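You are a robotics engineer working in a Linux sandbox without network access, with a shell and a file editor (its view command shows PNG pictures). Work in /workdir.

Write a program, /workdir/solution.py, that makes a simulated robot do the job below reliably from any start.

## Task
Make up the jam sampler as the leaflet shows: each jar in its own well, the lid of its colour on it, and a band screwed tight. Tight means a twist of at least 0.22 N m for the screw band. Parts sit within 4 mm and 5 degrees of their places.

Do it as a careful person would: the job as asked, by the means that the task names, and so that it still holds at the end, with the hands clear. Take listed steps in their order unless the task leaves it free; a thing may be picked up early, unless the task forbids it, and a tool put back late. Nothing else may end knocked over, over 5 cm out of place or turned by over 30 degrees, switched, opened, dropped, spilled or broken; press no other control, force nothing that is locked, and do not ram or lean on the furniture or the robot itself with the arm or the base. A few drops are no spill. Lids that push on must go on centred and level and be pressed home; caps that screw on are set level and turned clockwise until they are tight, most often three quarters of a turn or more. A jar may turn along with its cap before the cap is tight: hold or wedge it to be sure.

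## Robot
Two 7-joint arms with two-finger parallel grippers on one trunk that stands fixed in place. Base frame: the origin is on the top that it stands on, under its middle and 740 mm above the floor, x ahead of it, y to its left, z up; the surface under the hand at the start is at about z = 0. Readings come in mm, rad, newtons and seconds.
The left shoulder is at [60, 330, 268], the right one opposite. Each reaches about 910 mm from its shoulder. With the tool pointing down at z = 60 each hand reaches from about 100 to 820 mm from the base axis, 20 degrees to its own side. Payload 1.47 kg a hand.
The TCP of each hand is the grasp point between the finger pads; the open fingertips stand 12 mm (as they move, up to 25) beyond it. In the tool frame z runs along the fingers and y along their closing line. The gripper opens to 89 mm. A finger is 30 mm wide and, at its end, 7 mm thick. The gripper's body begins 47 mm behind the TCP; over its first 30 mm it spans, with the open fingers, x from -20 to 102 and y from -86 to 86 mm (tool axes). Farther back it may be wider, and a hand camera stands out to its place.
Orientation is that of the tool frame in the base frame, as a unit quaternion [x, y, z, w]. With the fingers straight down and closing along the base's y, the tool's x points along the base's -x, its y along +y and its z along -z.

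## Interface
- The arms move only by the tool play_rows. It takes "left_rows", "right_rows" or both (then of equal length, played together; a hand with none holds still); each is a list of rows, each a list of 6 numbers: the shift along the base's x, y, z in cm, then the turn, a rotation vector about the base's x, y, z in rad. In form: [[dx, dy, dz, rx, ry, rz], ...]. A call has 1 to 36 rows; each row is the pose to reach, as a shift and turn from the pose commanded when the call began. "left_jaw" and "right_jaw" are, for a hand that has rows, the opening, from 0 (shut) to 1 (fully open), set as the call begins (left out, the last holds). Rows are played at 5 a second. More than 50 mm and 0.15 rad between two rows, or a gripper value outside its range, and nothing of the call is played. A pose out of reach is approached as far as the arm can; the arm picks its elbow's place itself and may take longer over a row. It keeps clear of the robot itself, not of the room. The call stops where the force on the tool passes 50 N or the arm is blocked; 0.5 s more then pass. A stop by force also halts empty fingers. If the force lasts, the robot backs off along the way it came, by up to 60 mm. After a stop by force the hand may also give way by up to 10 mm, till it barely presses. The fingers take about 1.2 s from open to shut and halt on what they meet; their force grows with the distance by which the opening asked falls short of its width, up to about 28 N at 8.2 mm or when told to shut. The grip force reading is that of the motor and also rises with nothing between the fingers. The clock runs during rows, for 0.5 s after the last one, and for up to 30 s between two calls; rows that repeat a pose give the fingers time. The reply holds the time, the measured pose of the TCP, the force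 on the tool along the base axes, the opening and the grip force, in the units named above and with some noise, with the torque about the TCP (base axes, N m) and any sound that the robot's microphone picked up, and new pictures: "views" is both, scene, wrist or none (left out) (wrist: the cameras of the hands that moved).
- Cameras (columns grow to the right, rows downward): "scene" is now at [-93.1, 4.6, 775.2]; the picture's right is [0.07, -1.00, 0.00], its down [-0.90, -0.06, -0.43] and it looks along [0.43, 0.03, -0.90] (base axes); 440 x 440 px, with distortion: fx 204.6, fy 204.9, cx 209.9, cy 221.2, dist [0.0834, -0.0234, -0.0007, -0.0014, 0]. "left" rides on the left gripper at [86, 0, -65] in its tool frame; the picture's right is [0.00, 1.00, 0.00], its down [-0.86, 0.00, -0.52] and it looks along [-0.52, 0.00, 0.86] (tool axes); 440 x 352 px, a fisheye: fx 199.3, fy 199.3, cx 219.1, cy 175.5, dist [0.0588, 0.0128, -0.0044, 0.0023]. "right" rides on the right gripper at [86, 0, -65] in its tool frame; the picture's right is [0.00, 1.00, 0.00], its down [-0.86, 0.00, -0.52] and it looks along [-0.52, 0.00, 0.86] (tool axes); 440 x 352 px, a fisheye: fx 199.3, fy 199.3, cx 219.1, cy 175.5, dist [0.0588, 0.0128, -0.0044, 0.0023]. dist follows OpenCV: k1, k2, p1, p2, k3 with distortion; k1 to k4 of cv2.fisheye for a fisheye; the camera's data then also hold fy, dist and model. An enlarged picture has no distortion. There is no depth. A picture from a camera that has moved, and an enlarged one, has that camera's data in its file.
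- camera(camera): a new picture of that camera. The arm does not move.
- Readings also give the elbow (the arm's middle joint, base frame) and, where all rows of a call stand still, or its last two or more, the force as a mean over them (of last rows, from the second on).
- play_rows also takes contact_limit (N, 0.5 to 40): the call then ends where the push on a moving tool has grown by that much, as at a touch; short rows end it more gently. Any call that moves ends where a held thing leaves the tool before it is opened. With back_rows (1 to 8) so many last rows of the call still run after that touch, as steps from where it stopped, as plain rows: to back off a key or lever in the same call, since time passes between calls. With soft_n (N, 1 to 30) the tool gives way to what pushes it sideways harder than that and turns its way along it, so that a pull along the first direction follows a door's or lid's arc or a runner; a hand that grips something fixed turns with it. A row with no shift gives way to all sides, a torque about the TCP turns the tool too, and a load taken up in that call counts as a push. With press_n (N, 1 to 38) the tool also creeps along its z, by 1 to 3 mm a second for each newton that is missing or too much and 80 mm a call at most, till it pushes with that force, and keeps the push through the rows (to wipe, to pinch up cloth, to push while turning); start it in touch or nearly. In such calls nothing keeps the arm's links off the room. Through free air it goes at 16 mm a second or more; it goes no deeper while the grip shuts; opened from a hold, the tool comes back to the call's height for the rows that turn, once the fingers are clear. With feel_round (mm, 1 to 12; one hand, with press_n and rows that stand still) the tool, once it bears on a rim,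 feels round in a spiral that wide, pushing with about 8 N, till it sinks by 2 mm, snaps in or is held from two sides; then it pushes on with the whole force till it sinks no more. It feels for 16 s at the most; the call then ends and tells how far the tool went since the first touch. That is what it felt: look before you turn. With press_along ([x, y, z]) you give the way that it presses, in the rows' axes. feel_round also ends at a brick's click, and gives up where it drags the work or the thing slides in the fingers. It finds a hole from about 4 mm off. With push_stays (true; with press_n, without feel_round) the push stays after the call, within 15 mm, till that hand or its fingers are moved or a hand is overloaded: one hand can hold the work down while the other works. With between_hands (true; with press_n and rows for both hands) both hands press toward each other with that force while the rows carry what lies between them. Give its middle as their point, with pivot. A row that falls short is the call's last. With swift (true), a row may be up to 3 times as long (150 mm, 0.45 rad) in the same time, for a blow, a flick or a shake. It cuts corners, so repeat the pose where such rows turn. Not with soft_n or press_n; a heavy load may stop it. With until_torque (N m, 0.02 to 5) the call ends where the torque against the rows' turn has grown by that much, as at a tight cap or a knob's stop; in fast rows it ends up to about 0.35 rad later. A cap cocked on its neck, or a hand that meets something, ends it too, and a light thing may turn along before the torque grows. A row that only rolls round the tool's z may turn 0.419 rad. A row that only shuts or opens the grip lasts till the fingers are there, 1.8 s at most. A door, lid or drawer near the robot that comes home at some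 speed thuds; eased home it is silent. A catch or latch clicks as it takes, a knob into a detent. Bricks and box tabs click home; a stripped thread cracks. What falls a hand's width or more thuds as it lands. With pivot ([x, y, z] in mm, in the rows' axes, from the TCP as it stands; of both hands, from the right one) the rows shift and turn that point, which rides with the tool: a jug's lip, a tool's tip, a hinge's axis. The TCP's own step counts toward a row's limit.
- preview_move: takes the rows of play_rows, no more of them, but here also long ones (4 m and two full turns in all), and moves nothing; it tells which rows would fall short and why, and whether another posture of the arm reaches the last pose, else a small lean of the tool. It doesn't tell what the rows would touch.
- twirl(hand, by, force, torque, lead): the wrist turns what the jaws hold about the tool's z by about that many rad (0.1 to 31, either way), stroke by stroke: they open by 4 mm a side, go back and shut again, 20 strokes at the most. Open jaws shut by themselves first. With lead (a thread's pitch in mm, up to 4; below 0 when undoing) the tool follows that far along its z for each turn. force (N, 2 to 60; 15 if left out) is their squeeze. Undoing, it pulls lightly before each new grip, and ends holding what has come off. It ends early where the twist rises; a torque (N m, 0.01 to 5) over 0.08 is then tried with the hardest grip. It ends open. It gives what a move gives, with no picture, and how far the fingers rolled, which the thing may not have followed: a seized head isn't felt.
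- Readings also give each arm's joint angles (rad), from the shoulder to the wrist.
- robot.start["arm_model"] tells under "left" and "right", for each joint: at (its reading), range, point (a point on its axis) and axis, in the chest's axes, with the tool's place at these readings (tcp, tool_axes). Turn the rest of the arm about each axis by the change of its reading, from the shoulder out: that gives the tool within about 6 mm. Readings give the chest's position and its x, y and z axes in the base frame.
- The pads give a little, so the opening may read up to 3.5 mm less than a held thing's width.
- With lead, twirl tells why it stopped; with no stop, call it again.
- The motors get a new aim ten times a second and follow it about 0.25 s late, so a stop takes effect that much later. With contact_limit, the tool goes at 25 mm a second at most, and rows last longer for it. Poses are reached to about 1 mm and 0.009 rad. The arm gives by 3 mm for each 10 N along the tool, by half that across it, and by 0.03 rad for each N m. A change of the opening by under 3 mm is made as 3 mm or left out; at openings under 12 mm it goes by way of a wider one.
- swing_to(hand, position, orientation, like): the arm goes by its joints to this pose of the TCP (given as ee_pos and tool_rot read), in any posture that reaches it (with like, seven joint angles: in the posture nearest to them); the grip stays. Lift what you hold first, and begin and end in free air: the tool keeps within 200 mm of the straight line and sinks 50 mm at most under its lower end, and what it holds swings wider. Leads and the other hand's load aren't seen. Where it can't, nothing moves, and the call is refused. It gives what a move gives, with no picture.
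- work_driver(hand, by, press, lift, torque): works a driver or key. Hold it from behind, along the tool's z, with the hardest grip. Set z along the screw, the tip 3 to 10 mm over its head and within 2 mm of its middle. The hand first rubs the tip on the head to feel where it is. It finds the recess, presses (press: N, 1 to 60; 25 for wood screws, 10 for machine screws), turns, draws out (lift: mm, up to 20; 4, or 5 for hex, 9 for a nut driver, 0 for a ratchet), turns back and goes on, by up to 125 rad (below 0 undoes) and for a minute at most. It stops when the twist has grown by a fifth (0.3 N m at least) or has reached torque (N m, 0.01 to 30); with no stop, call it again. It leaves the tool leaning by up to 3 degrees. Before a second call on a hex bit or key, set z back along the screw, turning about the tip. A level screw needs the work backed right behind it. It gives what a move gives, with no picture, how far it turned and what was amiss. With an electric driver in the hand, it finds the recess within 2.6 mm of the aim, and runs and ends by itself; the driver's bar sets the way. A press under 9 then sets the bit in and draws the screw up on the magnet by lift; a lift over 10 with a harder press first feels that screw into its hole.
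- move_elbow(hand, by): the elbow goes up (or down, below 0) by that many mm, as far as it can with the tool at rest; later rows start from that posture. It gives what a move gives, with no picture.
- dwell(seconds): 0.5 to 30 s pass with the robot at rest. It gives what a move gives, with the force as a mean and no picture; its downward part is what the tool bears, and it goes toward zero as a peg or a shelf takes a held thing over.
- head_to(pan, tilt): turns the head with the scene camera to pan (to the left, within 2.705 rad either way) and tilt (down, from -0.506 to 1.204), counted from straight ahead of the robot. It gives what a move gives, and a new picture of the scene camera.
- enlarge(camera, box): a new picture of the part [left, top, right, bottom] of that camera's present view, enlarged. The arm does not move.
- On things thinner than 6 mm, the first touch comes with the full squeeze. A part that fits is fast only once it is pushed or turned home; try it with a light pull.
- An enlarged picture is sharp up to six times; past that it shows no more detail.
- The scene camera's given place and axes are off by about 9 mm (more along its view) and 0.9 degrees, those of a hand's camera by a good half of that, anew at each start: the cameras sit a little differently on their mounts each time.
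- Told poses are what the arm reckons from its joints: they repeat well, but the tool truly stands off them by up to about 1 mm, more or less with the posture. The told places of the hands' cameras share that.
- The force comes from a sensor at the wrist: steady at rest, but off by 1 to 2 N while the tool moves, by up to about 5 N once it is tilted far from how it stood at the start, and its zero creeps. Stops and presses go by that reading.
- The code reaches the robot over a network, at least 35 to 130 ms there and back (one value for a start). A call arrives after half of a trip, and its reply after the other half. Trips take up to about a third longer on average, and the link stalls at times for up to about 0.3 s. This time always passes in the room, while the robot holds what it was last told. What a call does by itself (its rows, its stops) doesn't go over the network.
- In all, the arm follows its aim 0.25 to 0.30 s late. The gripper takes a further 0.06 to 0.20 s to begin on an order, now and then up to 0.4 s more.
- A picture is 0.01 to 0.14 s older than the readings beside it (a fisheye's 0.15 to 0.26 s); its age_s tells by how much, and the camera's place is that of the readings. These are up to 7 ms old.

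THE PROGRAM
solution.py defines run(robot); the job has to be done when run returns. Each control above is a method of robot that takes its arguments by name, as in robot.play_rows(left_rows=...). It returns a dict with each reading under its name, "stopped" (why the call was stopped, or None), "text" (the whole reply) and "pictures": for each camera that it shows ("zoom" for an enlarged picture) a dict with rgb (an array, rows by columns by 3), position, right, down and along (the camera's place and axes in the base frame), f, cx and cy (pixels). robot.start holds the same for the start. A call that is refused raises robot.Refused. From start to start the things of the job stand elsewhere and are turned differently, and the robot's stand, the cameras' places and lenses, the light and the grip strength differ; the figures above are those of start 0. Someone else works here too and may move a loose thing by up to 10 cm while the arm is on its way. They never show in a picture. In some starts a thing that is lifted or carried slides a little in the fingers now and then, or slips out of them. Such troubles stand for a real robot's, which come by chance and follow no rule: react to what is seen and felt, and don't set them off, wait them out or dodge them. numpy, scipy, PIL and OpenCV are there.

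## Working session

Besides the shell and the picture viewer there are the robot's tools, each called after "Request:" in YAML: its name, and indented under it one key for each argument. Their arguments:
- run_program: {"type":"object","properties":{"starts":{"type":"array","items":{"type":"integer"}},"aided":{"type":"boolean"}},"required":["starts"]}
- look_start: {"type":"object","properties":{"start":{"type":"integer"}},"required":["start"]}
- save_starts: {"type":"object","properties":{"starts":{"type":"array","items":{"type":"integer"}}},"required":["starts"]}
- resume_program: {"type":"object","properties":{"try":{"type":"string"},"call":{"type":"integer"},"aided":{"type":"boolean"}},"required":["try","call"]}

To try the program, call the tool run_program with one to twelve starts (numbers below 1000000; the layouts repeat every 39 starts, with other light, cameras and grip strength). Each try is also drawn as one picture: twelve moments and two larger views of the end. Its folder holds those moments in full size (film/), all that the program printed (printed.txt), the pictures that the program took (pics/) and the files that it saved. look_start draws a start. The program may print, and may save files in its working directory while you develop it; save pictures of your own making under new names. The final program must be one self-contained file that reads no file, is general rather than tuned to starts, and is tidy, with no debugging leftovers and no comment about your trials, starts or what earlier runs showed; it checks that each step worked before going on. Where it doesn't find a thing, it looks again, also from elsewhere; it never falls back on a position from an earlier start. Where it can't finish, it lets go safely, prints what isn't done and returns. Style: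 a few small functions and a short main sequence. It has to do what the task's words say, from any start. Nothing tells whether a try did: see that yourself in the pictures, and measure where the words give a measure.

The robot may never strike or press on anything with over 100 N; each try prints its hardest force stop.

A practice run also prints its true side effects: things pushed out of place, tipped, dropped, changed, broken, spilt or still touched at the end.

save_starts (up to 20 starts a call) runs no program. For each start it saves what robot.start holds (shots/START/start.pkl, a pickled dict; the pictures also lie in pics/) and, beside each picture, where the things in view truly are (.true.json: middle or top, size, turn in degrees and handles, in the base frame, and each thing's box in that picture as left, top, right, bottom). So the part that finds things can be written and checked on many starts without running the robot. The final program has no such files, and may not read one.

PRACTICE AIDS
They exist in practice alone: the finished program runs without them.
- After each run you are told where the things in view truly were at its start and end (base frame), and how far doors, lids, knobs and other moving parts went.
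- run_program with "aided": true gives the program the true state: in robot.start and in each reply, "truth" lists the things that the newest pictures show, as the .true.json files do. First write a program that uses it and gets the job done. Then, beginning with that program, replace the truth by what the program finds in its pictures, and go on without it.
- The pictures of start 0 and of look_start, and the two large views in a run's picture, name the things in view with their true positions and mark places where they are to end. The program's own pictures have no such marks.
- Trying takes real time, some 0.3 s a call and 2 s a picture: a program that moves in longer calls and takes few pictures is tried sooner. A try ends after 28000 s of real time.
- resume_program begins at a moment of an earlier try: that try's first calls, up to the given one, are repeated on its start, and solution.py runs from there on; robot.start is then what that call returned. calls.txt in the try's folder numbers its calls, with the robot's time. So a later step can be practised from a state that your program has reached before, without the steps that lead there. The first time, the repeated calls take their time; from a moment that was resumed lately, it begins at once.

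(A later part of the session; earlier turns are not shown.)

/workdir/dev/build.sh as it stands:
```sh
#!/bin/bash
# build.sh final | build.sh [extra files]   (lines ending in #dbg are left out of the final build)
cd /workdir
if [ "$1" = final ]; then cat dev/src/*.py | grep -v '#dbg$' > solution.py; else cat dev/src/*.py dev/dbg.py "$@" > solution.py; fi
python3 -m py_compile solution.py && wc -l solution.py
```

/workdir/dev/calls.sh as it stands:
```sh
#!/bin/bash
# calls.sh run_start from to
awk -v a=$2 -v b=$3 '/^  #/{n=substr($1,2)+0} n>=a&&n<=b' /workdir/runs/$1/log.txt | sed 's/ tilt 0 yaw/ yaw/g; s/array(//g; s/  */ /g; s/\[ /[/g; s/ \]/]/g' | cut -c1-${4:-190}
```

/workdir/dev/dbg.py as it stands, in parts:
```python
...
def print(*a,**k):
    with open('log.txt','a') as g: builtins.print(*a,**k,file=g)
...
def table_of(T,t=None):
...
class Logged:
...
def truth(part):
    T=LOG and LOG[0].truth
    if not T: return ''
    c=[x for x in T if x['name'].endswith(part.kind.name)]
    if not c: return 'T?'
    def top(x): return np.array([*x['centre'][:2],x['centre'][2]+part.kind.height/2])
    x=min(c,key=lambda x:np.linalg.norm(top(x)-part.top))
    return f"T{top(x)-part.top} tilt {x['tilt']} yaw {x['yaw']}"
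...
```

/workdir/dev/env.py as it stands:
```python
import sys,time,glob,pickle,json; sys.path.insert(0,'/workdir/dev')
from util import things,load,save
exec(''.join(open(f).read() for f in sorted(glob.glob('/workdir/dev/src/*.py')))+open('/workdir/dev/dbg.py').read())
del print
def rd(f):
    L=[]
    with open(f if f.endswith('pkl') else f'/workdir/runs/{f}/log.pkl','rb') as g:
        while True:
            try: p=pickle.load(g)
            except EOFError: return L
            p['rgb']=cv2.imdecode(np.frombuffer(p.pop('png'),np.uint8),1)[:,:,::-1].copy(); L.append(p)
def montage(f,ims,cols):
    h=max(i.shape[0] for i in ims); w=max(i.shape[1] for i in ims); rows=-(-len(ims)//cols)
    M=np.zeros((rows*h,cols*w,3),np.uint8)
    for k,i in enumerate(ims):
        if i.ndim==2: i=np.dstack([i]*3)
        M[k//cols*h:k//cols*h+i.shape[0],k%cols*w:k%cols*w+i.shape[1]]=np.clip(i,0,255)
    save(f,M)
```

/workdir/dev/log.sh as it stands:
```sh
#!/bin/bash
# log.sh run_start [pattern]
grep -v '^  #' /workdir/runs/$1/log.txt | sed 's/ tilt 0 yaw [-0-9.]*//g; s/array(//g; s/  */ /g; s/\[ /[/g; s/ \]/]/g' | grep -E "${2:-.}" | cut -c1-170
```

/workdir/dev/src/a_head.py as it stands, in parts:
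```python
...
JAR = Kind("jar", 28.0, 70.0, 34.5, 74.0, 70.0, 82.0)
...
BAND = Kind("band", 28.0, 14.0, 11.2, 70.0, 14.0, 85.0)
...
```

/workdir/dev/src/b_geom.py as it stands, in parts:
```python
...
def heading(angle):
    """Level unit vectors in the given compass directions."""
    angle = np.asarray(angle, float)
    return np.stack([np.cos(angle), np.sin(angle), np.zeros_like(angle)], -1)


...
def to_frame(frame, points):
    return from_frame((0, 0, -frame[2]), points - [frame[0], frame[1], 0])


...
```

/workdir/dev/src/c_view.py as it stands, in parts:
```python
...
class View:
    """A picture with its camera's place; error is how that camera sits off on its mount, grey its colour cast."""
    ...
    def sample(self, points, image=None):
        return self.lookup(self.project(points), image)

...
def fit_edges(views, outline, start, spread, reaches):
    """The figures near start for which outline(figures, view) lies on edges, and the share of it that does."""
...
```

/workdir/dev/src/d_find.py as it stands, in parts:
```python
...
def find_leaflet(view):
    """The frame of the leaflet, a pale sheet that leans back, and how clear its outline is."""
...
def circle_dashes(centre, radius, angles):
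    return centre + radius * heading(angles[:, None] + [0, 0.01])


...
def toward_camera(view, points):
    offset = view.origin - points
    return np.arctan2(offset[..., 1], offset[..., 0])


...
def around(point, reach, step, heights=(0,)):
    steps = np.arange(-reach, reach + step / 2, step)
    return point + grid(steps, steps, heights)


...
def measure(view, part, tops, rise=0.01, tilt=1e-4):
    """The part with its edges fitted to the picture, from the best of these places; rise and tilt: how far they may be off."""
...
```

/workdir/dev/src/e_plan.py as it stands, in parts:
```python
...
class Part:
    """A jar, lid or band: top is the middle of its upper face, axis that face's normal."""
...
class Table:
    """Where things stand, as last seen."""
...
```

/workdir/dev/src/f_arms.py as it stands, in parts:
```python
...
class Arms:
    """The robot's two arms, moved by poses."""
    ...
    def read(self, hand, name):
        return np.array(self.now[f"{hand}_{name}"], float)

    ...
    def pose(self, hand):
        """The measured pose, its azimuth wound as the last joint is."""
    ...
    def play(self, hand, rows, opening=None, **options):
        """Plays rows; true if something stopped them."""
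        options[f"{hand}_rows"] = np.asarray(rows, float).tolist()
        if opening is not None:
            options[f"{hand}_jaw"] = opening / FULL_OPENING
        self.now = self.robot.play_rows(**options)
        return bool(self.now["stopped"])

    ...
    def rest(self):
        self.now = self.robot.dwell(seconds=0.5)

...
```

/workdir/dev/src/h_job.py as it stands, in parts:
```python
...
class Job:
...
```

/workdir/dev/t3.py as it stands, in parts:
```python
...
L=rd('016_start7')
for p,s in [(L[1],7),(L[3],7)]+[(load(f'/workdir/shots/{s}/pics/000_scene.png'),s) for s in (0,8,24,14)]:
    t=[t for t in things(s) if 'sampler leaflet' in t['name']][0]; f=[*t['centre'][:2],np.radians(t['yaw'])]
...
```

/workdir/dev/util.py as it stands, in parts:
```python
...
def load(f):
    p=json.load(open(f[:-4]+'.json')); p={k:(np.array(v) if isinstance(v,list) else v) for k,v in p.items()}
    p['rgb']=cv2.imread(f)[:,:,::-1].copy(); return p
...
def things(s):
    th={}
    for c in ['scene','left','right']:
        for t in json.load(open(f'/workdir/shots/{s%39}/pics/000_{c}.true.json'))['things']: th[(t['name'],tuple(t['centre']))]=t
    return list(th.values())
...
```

```bash
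cd /workdir; dev/calls.sh 021_start0 91 92; dev/calls.sh 021_start2 112 113|head -3;  dev/calls.sh 021_start10 367 368|head -3; cat > dev/c8.py <<'E'
exec(open('/workdir/dev/env.py').read())
np.set_printoptions(precision=2)
R={}
for r in sys.argv[1:]:
  for f in sorted(glob.glob(f'runs/{r}*/log.pkl')):
    for p in rd(f):
        if not p.get('cal') or 'model' in p or not p['tag']: continue
        v=View(p,*p['cal']); h=p['cam']; w=p['readings'][h+'_width']; ee=p['readings'][h+'_ee_pos']; T=table_of(p['truth'])
        def add(name,d,top):
            a=toward_camera(v,top); R.setdefault(name,{}).setdefault(f.split('/')[1][9:]+h[0],[]).append([d@heading(a),d@heading(a+np.pi/2)])
        kn,col=p['tag'].split()
        for q in T.loose:
            if np.hypot(*(q.top-ee)[:2])>25: continue
            held=w<58 and q.kind.name==kn
            if held and abs(q.top[2]-q.kind.start_top)>2: continue
            if q.kind is not JAR and q.top[2]>30: continue
            m=measure(v,q,around(q.top,4,.5))
            if m.score>0.6: add(q.kind.name+(' held' if held else ' inwell' if q.top[2]>75 else ' hover'),m.top-q.top,q.top)
        if kn=='jar' and w<58 and ee[2]>100 and T.caddy is not None:
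            well=T.well(col)
            c,ql=fit_edges([v],lambda f,_:circle_dashes([*f,28],29,toward_camera(v,well)+np.linspace(-1.5,1.5,40)),well[:2],np.full(2,4.),(5,2,1.2))
            add('well high' if ee[2]>160 else 'well low',np.append(c-well[:2],0),well)
for n in sorted(R):
    print('%-11s'%n,np.mean(sum(R[n].values(),[]),0),' '.join('%s(%d):%.1f,%.1f'%(k,len(x),*np.mean(x,0)) for k,x in R[n].items()))
E
python3 dev/c8.py 021
```

```text
 #91 t134 l n2 [337.5 112.8 91.5] -50/-0.0 F [0.2 -0.2 -1.5] Tz -0.01 w 55.1 q [0.3 -0.2 0.4 2.6 0.1 0.6 -0.3] 
 #92 t135 l n6 [338.8 112.7 83.6] -50/-0.0 F [-0.2 -0.2 -2.] Tz -0.02 w 55.1 q [0.3 -0.1 0.4 2.6 0.1 0.6 -0.3] act_limit=3.00 row 5 (left hand): the force on the tool changed by as much as w
touch [0.5 -0.1 13.7] T[-0.5 -1.5 0.3] yaw 117.0
CRASH Traceback (most recent call last):
 File "solution.py", line 1028, in run
 try: _run(Logged(robot))
 ~~~~^^^^^^^^^^^^^^^
 File "solution.py", line 965, in run
 job.bring(kind, colour)
 ~~~~~~~~~^^^^^^^^^^^^^^
 File "solution.py", line 890, in bring
 if pose is not None and self.place(colour, pose):
 ~~~~~~~~~~^^^^^^^^^^^^^^
 File "solution.py", line 870, in place
 raise GiveUp("not seated")
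<run_path>.GiveUp: not seated

 #112 t165 r n2 [333.6 -114.5 97.4] -60/37.8 F [0.5 -0.8 -3.1] Tz 0.03 w 55.9 q [-0.1 -0. 0.4 2.6 0.8 1. 0.8] 
 #113 t166 r n6 [334. -114. 89.] -60/38.2 F [0.6 -1. -3.3] Tz 0.02 w 55.9 q [-0.1 -0. 0.4 2.6 0.9 0.9 0.7] act_limit=3.00 row 5 (right hand): the force on the tool changed by as much as was 
touch [0.4 0.4 13.8] T[2.2 -1.1 0.2] yaw -57.0
 #367 t583 r n2 [124.2 -174.1 115.4] 40/28.1 F [0.2 -0.3 -0.4] Tz -0.06 w 55.2 q [0.5 -0.5 0.5 2.8 0.3 1.3 0.] 
 #368 t585 r n5 [125.3 -173.5 110.8] 40/27.6 F [0.2 -0.3 -0.2] Tz -0.06 w 55.2 q [0.5 -0.5 0.5 2.8 0.3 1.3 0.] act_limit=3.00 row 4 (right hand): the force on the tool changed by as much as 
touch [1. 0.5 10.6] T[1.5 0.4 0.4] tilt 4 yaw -128.0
band held   [-1.02  0.05] 10r(4):-0.7,0.3 24l(2):-1.5,-0.4 24r(1):-1.4,0.1
band hover  [-0.69 -0.05] 10r(4):-0.2,0.2 24l(2):-1.4,-0.5 24r(1):-1.3,-0.3
jar held    [-0.46  0.49] 0l(2):-0.9,1.3 10r(2):0.3,0.5 10l(2):-0.6,0.9 2r(3):-0.8,-0.5 24l(4):-0.3,0.6
jar hover   [-0.06  0.5 ] 0l(2):-0.5,1.1 10r(2):0.7,0.3 10l(2):0.1,1.1 2r(3):-0.5,-0.4 24l(4):-0.0,0.7
jar inwell  [-0.02  0.25] 0l(1):0.0,1.2 10r(29):0.2,0.4 10l(4):0.2,0.8 2r(2):0.1,0.2 24l(14):-0.7,-0.1 24r(17):0.1,0.2
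lid held    [-0.98  0.16] 10r(4):-0.9,0.2 24r(3):-1.1,0.1
lid hover   [-0.68  0.29] 10r(4):-0.5,0.4 24r(4):-0.8,0.1
well high   [-0.34  0.51] 0l(2):1.1,1.9 10r(2):0.5,0.3 10l(2):-0.3,1.4 2r(3):-0.6,0.4 24l(4):-1.3,-0.4
well low    [-0.25  0.34] 0l(2):1.2,1.7 10r(2):0.4,0.1 10l(2):-0.1,1.0 2r(3):-0.5,0.3 24l(4):-1.2,-0.5
```

```bash
cd /workdir; sed -n '91,94p' runs/021_start0/calls.txt | cut -c1-400; cat > dev/x2.py <<'E'
def _run(robot):
    job=Job.__new__(Job); A=job.arms=Arms(robot,Table()); h='left' if robot.start['left_width']<60 else 'right'
    kind=JAR if A.pose(h)[2]<100 else BAND
    np.set_printoptions(precision=2)
    def T(): return truth(Part(kind,None,A.pose(h)[:3]))
    A.rest(); print(T())
    A.play(h,[[0,0,1.2,0,0,0]]); p0=A.pose(h)[:3]; c=np.zeros(3)
    for d in ([0,0,0],[0,0,4],[0,0,4],[0,0,4],[0,0,-4],[0,0,-4],[0,0,-4],[.5,0,0],[.5,0,0],[.5,0,0],[-.5,0,0],[-.5,0,0],[-.5,0,0],[0,.5,0],[0,.5,0],[0,-.5,0],[0,-.5,0]):
        A.play(h,[np.r_[np.array(d)/10,0,0,0]]); c+=d; print('step',d,A.pose(h)[:3]-p0-c)
    A.play(h,[[0,0,-.4*k,0,0,0] for k in range(1,8)],contact_limit=3); print('touch',A.pose(h),T())
    A.play(h,np.zeros((3,6)),press_n=5,press_along=[0,0,-1]); print('press',A.pose(h),A.read(h,'contact_force'),T())
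    A.play(h,np.zeros((3,6)),press_n=6,press_along=[0,0,-1],feel_round=4); print('feel',A.pose(h),T(),A.now['time'],[l for l in A.now['text'].split('\n') if 'fel' in l or 'touch' in l])
E
dev/build.sh dev/x2.py
```

```text
91 133.9 s play_rows
92 135.4 s play_rows
1041 solution.py
```

Request:
resume_program:
  try: "021_start0"
  call: 92
  aided: true

```text
start 0: the program ran to its end; ended at 171 s after 22 calls; force stops 0; side effects: js jar1 is still touched; picture: runs/022_start0/film.png
truly, at the start (base frame, mm): jam caddy middle [323.0, 70.0, 14.0], turned -90.0 degrees; strawberry jam jar middle [190.0, 74.0, 35.0], turned -139.0 degrees; red flat lid middle [337.0, -301.0, 22.0], turned 177.0 degrees; grape jam jar middle [545.0, 327.0, 35.0], turned 86.0 degrees; purple flat lid middle [253.0, -209.0, 22.0], turned 177.0 degrees; peach jam jar middle [443.0, 117.0, 35.0], turned -64.0 degrees; orange flat lid middle [341.0, -214.0, 22.0], turned 177.0 degrees; mint jam jar middle [145.0, 180.0, 35.0], turned 72.0 degrees; green flat lid middle [249.0, -297.0, 22.0], turned 177.0 degrees; screw band middle [425.0, 25.0, 7.0], turned -177.0 degrees; screw band middle [66.0, -187.0, 7.0], turned 38.0 degrees; screw band middle [33.0, 172.0, 7.0], turned -26.0 degrees; screw band middle [223.0, 313.0, 7.0], turned -120.0 degrees; sampler leaflet middle [631.0, 49.0, 133.0], turned -97.0 degrees; lid rest middle [295.0, -255.0, 10.0], turned -93.0 degrees
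truly, at the end (base frame, mm): jam caddy middle [324.0, 69.0, 14.0], turned -93.0 degrees; strawberry jam jar middle [346.0, 196.0, 47.0], turned -112.0 degrees; red flat lid middle [337.0, -301.0, 22.0], turned 177.0 degrees; grape jam jar middle [339.0, 112.0, 47.0], turned 119.0 degrees; purple flat lid middle [253.0, -209.0, 22.0], turned 177.0 degrees; peach jam jar middle [443.0, 117.0, 35.0], turned -64.0 degrees; orange flat lid middle [341.0, -214.0, 22.0], turned 177.0 degrees; mint jam jar middle [145.0, 180.0, 35.0], turned 72.0 degrees; green flat lid middle [249.0, -297.0, 22.0], turned 177.0 degrees; screw band middle [425.0, 25.0, 7.0], turned -177.0 degrees; screw band middle [66.0, -187.0, 7.0], turned 38.0 degrees; screw band middle [33.0, 172.0, 7.0], turned -26.0 degrees; screw band middle [223.0, 313.0, 7.0], turned -120.0 degrees; sampler leaflet middle [631.0, 49.0, 133.0], turned -97.0 degrees; green and cream tile middle [250.0, -612.0, 10.0], turned -92.0 degrees; red and cream tile middle [330.0, -612.0, 10.0], turned 177.0 degrees
```

```bash
cd /workdir; dev/log.sh 022_start0 | cut -c1-400; tail -1 runs/022_start0/log.txt | cut -c100-700
```

```text
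T[0.2 -0.4 12.2]
step [0, 0, 0] [0.3 -0.2 -0.2]
step [0, 0, 4] [0.9 0. -0.3]
step [0, 0, 4] [0.9 0.3 -0.5]
step [0, 0, 4] [0.8 0.5 -0.1]
step [0, 0, -4] [0.8 0.3 -0.2]
step [0, 0, -4] [0.7 0.3 -0.8]
step [0, 0, -4] [1.1 0.2 -0.4]
step [0.5, 0, 0] [0.5 0.3 -0.3]
step [0.5, 0, 0] [0. 0.3 -0.4]
step [0.5, 0, 0] [0.1 0.1 -0.6]
step [-0.5, 0, 0] [0.6 0.1 -0.5]
step [-0.5, 0, 0] [1.1 0.1 -0.5]
step [-0.5, 0, 0] [0.5 0.2 -0.1]
step [0, 0.5, 0] [0.6 -0.3 -0.2]
step [0, 0.5, 0] [0.6 0.2 -0.8]
step [0, -0.5, 0] [0.4 0.6 -0.4]
step [0, -0.5, 0] [0.3 -0.1 -0.2]
touch [338.7 112.9 69.8 -0.86 -0.] T[-0.7 -0.9 12.2]
press [339.2 112.5 69.7 -0.86 -0.] [-3. 1.2 5.5] T[-0.2 -0.5 12.3]
feel [339.1 112.8 68. -0.86 -0.01] T[-0.1 -0.8 14.] 171.2 ['the left tool went since the first touch: [-0.2, 0.5, -1.5]']
went since the first touch: [-0.2, 0.5, -1.5]']
```

```bash
cd /workdir; for s in 10 24; do dev/log.sh 021_start$s '^(=====|held|touch|placed)' | awk '/^=====/{printf "\n%s %s:",$2,$3; next}{printf " %s |",$0}' | sed 's/held //g; s/touch/t/; s/placed/p/'; done; echo; dev/calls.sh 021_start10 330 353 | grep -v '^loc\|^jar\|^held' | sed 's/q \[[^]]*\]//' | cut -c1-200
```

```text
jar red: [0.9 0.2 0.4] [-0.4 -0.1] 0.98 T[1. -0.1 0.4] | [-0.1 -0.3 0.2] [-0.6 -0.1] 0.98 T[-0.1 -0.3 0.1] | t [-0.3 -0.1 0.1] T[0.4 -1.1 -0.1] | p T[0.1 -0.1 0.] |
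jar purple: [-0.6 0.4 0.2] [-0.8 0.1] 0.96 T[-1. -0.2 -0.] | [-0.7 0.1 0.] [-0.8 0.] 0.96 T[-0.6 -1.2 0.2] | t [-0.1 -0.9 0.1] T[-0.5 -1.3 -0.1] | p T[-0.6 -2.2 0.] |
jar orange: [0.5 0.3 -2.1] [-0.1 0.1] 0.96 T[0.2 -0.7 -2.3] | [0.6 0.2 -2.1] [-0. 0.1] 0.94 T[-0.3 -0.3 -2.3] | t [0.6 0.3 2.5] T[0.1 -1.2 -2.5] | p T[0.7 -0.9 0.] |
jar green: [0.5 0. -0.3] [0.1 -0.1] 0.90 T[0. -0.7 -0.5] | [-0.2 0.2 0.5] [0.2 -0.5] 0.92 T[-0.6 -0. -0.1] tilt 1 yaw -36.0 | t [-0.1 -1. 0.3] T[-0.2 -0.8 -0.3] | p T[0.7 -0.7 0.] |
lid red: [0.3 -0.5 0.2] [0.4 0.3] 0.89 T[1.3 0.1 0.5] | [-0.1 0.1 0.5] [0. 0.3] 0.92 T[-0. -0.3 0.3] | t [0.3 1. 3.2] T[0.3 0.1 0.8] | p T[-0.4 0.1 0.] |
lid purple: [1. -0.4 0.1] [0.4 -0.1] 0.90 T[1.5 -0.5 0.6] | [0.2 0.1 0.6] [0.3 0.4] 0.92 T[0.8 0.2 0.3] | t [0.2 -0.1 -0.3] T[0.7 0.5 0.3] | p T[0.8 0.4 0.] |
lid orange: [1. 0.5 0.1] [0.5 0.1] 0.88 T[1.4 0.4 0.4] | [0.8 0.7 0.6] [0.1 0.4] 0.88 T[1. 0.6 0.3] | t [0.1 0.2 0.1] T[1. 0.1 -0.1] | p T[0.2 0.4 0.] |
lid green: [0.5 1. 1.] [0.7 0.1] 0.96 T[1. 0.5 0.8] tilt 1 yaw -63.0 | [0.7 0.8 0.3] [0.3 0.2] 0.92 T[1.2 1. 0.5] | t [-0. 0.4 0.4] T[1.4 0.6 -0.4] tilt 1 yaw -63.0 | p T[0.4 0. 0.] |
band red: [-1.3 0.3 -0.5] [-0. 0.2] 0.97 T[-0.7 0.1 0.1] | [-1.1 -0.6 -0.5] [-0.2 0.3] 0.96 T[-0.3 -0.6 0.1] | t [-0.3 -0.3 4.2] T[0.1 0.1 0.8] | p T[-0.2 -0.2 5.] |
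band purple: [-0.7 0. -1.] [0.4 0.2] 0.94 T[-0.6 0.2 0.1] | [-0.9 0.1 -0.] [-0.2 -0.2] 0.93 T[0.2 0.4 0.4] | t [0.7 -0.3 4.6] T[0.1 -0.4 0.4] | p T[0.8 -0.7 5.] |
band orange: [0.7 0.1 -0.6] [0.1 0.2] 0.97 T[1.8 -0.1 0.1] | [0.1 -0.1 -0.2] [0.1 0.3] 0.89 T[0.7 0.7 -0.1] | t [-0.5 -0.2 4.2] T[0.5 0.6 0.8] | p T[0. 0.4 5.] |
band green: [0.1 0.4 -0.3] [-0.1 0.5] 0.93 T[0.6 0.7 -0.1] tilt 1 yaw -128.0 | [0.3 0.2 0.2] [-0.2 0.6] 0.89 T[0.7 0.8 0.2] tilt 1 yaw -128.0 | t [1. 0.5 10.6] T[1.5 0.4 0.4] tilt 4 yaw -128.0 |
jar red: [-0.5 0.3 -0.2] [-0.6 1.] 0.96 T[-0.1 -0.3 -0.3] | [-0.8 0.4 -0.5] [-0.4 0.6] 0.98 T[-0.2 -0.9 0.1] | t [-0.3 0.4 0.1] T[0.1 -0.6 -0.1] | p T[-0.2 -1.2 0.] |
jar purple: [-0.8 0.9 -0.6] [-1. 0.8] 0.94 T[0.2 -0.6 -0.] tilt 1 yaw -60.0 | [-1. 0.4 -0.2] [-0.4 0.8] 0.92 T[-0.3 -0.3 0.4] | t [-0. -0.3 0.3] T[-0.7 -0.5 -0.3] | p T[-0.8 -0.9 0.] |
jar orange: [-1.1 -0.4 1.4] [0.2 -0.4] 0.96 T[-1.4 -0.7 0.8] | [-1.2 -0.7 1.] [0.3 0.5] 0.98 T[-1.1 -0.9 0.4] | t [0.3 0.1 0.1] T[-1. -1.2 -0.1] | p T[-0.6 -1.1 0.] |
jar green: [-1.9 1.1 -0.1] [0. 0.7] 0.94 T[-1.4 0. -0.1] | [-1.3 0.7 -0.1] [-0.7 0.9] 0.94 T[-0.8 -0.4 0.4] | t [0.5 0.3 0.2] T[-1. -0.2 -0.2] | p T[-0.5 0.2 0.] |
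lid red: [-1.2 0.3 0.2] [-0.2 0.1] 0.92 T[-0.4 1.4 0.4] | [-0.5 0.4 0.6] [0.2 0.5] 0.90 T[-0.2 0.9 0.1] | t [0.3 0.1 0.1] T[-0.2 1.6 -0.1] | p T[0.1 1.7 0.] |
lid purple: [1.1 0.5 -0.3] [0.2 0.4] 0.88 T[1.4 0.5 -0.8] | [0.6 1. 0.6] [0. -0.] 0.89 T[1.1 1.2 -0.] | t [-0.4 -0.4 0.] T[1.1 1.1 -0.] | p T[0.7 0.7 0.] |
lid orange: [0.1 -0.4 0.1] [-0.2 0.4] 0.92 T[0.9 0.5 0.3] | [-0.2 0. -0.3] [0.3 -0.1] 0.92 T[-0. 0.7 0.1] | t [0.5 0.3 0.1] T[0.4 1.3 -0.1] | p T[0.9 0.6 0.] |
lid green: [0.5 0.2 -0.4] [1.4 0.6] 0.61 T[0.9 0.4 -0.3] | [1. 0.9 0.] [1.3 0.6] 0.57 T[1.7 0.3 0.1] | t [-0.8 0.2 3.5] T[1.4 0.7 0.5] | p T[0.6 0.9 0.] |
band red: [-1. 0.6 -0.] [0.1 -0.] 0.99 T[0.5 -1.4 0.5] | [0.1 0.2 0.1] [0.7 0.2] 0.99 T[0.7 -1.3 -0.2] | t [0.5 0.1 4.1] T[0.9 -1.7 0.9] tilt 1 yaw 128.0 | p T[0.4 -1.6 5.] |
band purple: [-0.4 0.6 -0.1] [0.4 -0.] 0.94 T[0.4 -1.4 0.3] | [0.1 0.6 0.5] [0.2 0.3] 0.90 T[0.6 -1.5 0.9] | t [0.1 0.6 4.] T[1. -1.8 1.] | p T[0.1 -1.1 5.] |
band orange: [0.5 -0.3 -0.7] [0.5 0.] 0.96 T[1.3 0.9 0.] tilt 1 yaw 147.0 | [0.1 0. 0.1] [0.1 -0.] 0.99 T[1. 1.2 0.6] | t [1.2 0. 4.3] T[-0. 0.7 0.7] tilt 1 yaw 150.0 | p T[1.1 0.8 5.] |
band green:
 #330 t511 l n33 [207.7 -167.1 160.2] 60/0.2 F [-0.4 0.3 -0.2] Tz 0.0 w 66.3  left_jaw=0.74 
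band [1. 0.7 -0.4] [0. -0.] 1.00 T[-0.1 0.2 1.4] yaw -26.0
 #333 t516 l n14 [208.6 -165.9 99.1] 60/0.2 F [-0.4 0.7 0.] Tz -0.01 w 66.3  act_limit=5 
 #334 t517 l n1 [208.9 -166. 99.5] 60/-0.1 F [-0.4 0.7 0.] Tz 0.0 w 56.4  left_jaw=0.00 
 #335 t522 l n14 [209. -167.2 98.] -90/-0.2 F [-0.2 1.2 4.7] Tz 0.01 w 56.1  press_n=7 il_torque=0.09 
stroke T[-0.1 -0.8 -0.6] yaw -176.0
 #336 t524 l n1 [209. -167.2 98.] -90/-0.2 F [-0.4 0.4 -0.4] Tz -0.01 w 66.3  left_jaw=0.74 
 #337 t528 l n21 [208.9 -165.5 94.2] 60/0.1 F [-0.6 0.2 -0.1] Tz 0.0 w 66.3  
 #338 t530 l n1 [209.1 -165.4 94.4] 60/0.1 F [-0.4 0.3 0.1] Tz 0.0 w 55.2  left_jaw=0.00 
 #339 t535 l n14 [207.2 -167.7 92.8] -90/0.0 F [-3. -0.2 7.7] Tz 0.04 w 55.2  press_n=7 il_torque=0.09 
stroke T[-2.1 0.2 -2.6] yaw 34.0
 #340 t537 l n1 [207. -167.7 92.7] -90/0.0 F [-0.7 0.2 -0.4] Tz 0.0 w 65.7  left_jaw=0.74 
 #341 t542 l n21 [211.4 -163.7 88.1] 60/0.1 F [-0.4 0.3 -0.3] Tz 0.0 w 65.7  
 #342 t544 l n1 [210.9 -163.7 88.4] 60/0.1 F [-0.4 0.3 0.1] Tz 0.01 w 56.1  left_jaw=0.00 
 #343 t546 l n14 [211.2 -167.3 87.8] -27/-0.2 F [0.7 0. -0.1] Tz -0.03 w 56.1  press_n=7 il_torque=0.09 row 10 (left hand): the torque grew by the amount asked;
stroke T[-1.1 0.2 -2.6] yaw -53.0
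 #344 t548 l n1 [210.7 -167.3 87.7] -27/-0.2 F [-0.5 0.4 -0.2] Tz 0.0 w 66.0  left_jaw=0.74 
 #345 t549 l n3 [211. -167.5 160.] -27/-0.2 F [-0.6 0.3 -0.5] Tz -0.02 w 66.0  
band [-1. 2.4 -4.5] [0.3 -0.] 0.86 T[0. -1.5 0.5] yaw -54.0
===== band green
plan right 5.2 [208. -299.2 29.7 10. 28.] [122.9 -175.1 100.7 40. 28.]
 #348 t551 l n0 [210.8 -167.6 159.8] -27/-0.1 F [-0.4 0.2 -0.2] Tz -0.01 w 66.0  hand=left by=200 
 #350 t560 l n36 [180.9 694.6 340.2] 72/-0.0 F [-0.3 0.4 -0.5] Tz -0.01 w 66.0  
 #351 t561 l n3 [185.7 708.9 320.2] 72/-0.0 F [-0.3 0.4 -0.1] Tz -0.01 w 66.0  
 #353 t566 r n20 [207.4 -298.8 122.2] 10/28.0 F [0.4 -0.4 -0.4] Tz -0.06 w 70.4  right_jaw=0.79 
```

```bash
cd /workdir; cat > dev/pics.py <<'E'
exec(open('/workdir/dev/env.py').read())
# pics.py run from to [cols scale]
L=[p for p in rd(sys.argv[1]) if int(sys.argv[2])<=p['n']<=int(sys.argv[3])]; cols=int(sys.argv[4]) if len(sys.argv)>4 else 4; sc=float(sys.argv[5]) if len(sys.argv)>5 else 0.7
ims=[]
for p in L:
    im=cv2.resize(p['rgb'],None,fx=sc,fy=sc,interpolation=cv2.INTER_AREA); cv2.putText(im,str(p['n']),(3,14),0,0.5,(0,255,255)); ims.append(im)
montage('/workdir/view/a.png',ims,min(cols,len(ims)))
E
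python3 dev/pics.py 021_start10 325 368 6 0.65
```

```text
(no output)
```

View /workdir/view/a.png

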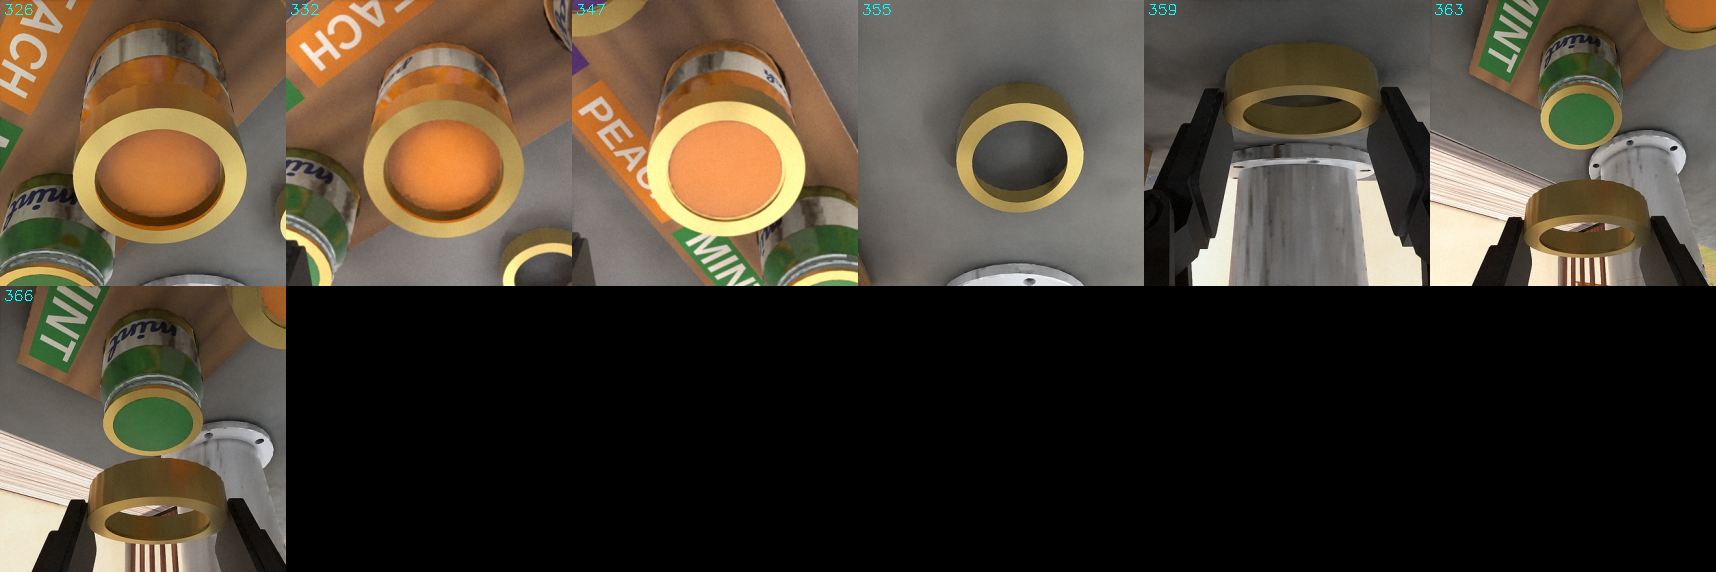

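```bash
cd /workdir; cat > dev/t7.py <<'E'
exec(open('/workdir/dev/env.py').read())
names={}
for s in range(39):
    T=things(s); t=table_of(T)
    for x in T:
        if x['foot_top_z'][1]>45 and 'jar' not in x['name'] and 'leaflet' not in x['name']:
            f=(*x['centre'][:2],np.radians(x['yaw']))
            g=min(np.linalg.norm(np.maximum(np.abs(to_frame(f,p.top))[:2]-np.array(x['size'][:2])/2,0)) for p in t.loose)
            names.setdefault((x['name'],tuple(x['size'])),[]).append((s,*map(int,x['centre'][:2]),int(g)))
for n,v in names.items(): print(n,len(v),sorted(v,key=lambda a:a[3])[:12], 'y',min(a[2] for a in v),max(a[2] for a in v),'x',min(a[1] for a in v),max(a[1] for a in v))
print(sorted([(s,p.kind.name[0],*map(int,p.top[:2])) for s in range(39) for p in table_of(things(s)).loose if p.top[0]>440 and abs(p.top[1])>380]))
E
python3 dev/t7.py; python3 - <<'E'
exec(open('/workdir/dev/env.py').read())
ims=[]
for r in ('021_start24','017_start7','021_start10','021_start2'):
    L=rd(r); W=[p for p in L if p['cam']=='right' and 'model' in p]
    ims+=[L[0]['rgb'][40:392],W[2]['rgb']]
montage('view/a.png',ims,4)
E
```

```text
[(2, 'b', 567, -470), (4, 'b', 523, -473), (5, 'j', 467, 535), (5, 'j', 592, 538), (6, 'b', 556, -441), (7, 'j', 501, 532), (12, 'b', 484, -424), (14, 'b', 566, -434), (18, 'b', 612, -413), (19, 'b', 458, -413), (21, 'b', 566, -439), (22, 'b', 561, -415), (24, 'b', 526, -444), (29, 'j', 549, 568), (32, 'b', 483, -511), (35, 'j', 574, 461), (36, 'b', 610, -498), (37, 'b', 584, -478)]
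```

```bash
cd /workdir; python3 - <<'E'
exec(open('/workdir/dev/env.py').read())
ims=[]
for s in (24,32,36,37,18,22,5,29,35,7):
    v=View(load(f'shots/{s}/pics/000_scene.png')); t=table_of(things(s)); lf=find_leaflet(v)[0] if t.leaflet is None else t.leaflet
    y,x=np.meshgrid(np.arange(1000,-1000,-2.5),np.arange(900,300,-2.5)); im=np.clip(v.sample(np.stack([x,y,0*x],-1))*110,0,255).astype(np.uint8)
    for p in t.loose: cv2.circle(im,(int((1000-p.top[1])/2.5),int((900-p.top[0])/2.5)),int(150/2.5) if abs(p.top[1])>400 and p.top[0]>440 else 2,(0,255,255))
    for d in (-480,480): u=int((1000-lf[1]-d)/2.5); cv2.line(im,(u,0),(u,168),(255,0,0))
    cv2.putText(im,str(s),(3,14),0,0.5,(0,255,255)); ims.append(im)
montage('view/a.png',ims,2)
E
```

```text
(no output)
```

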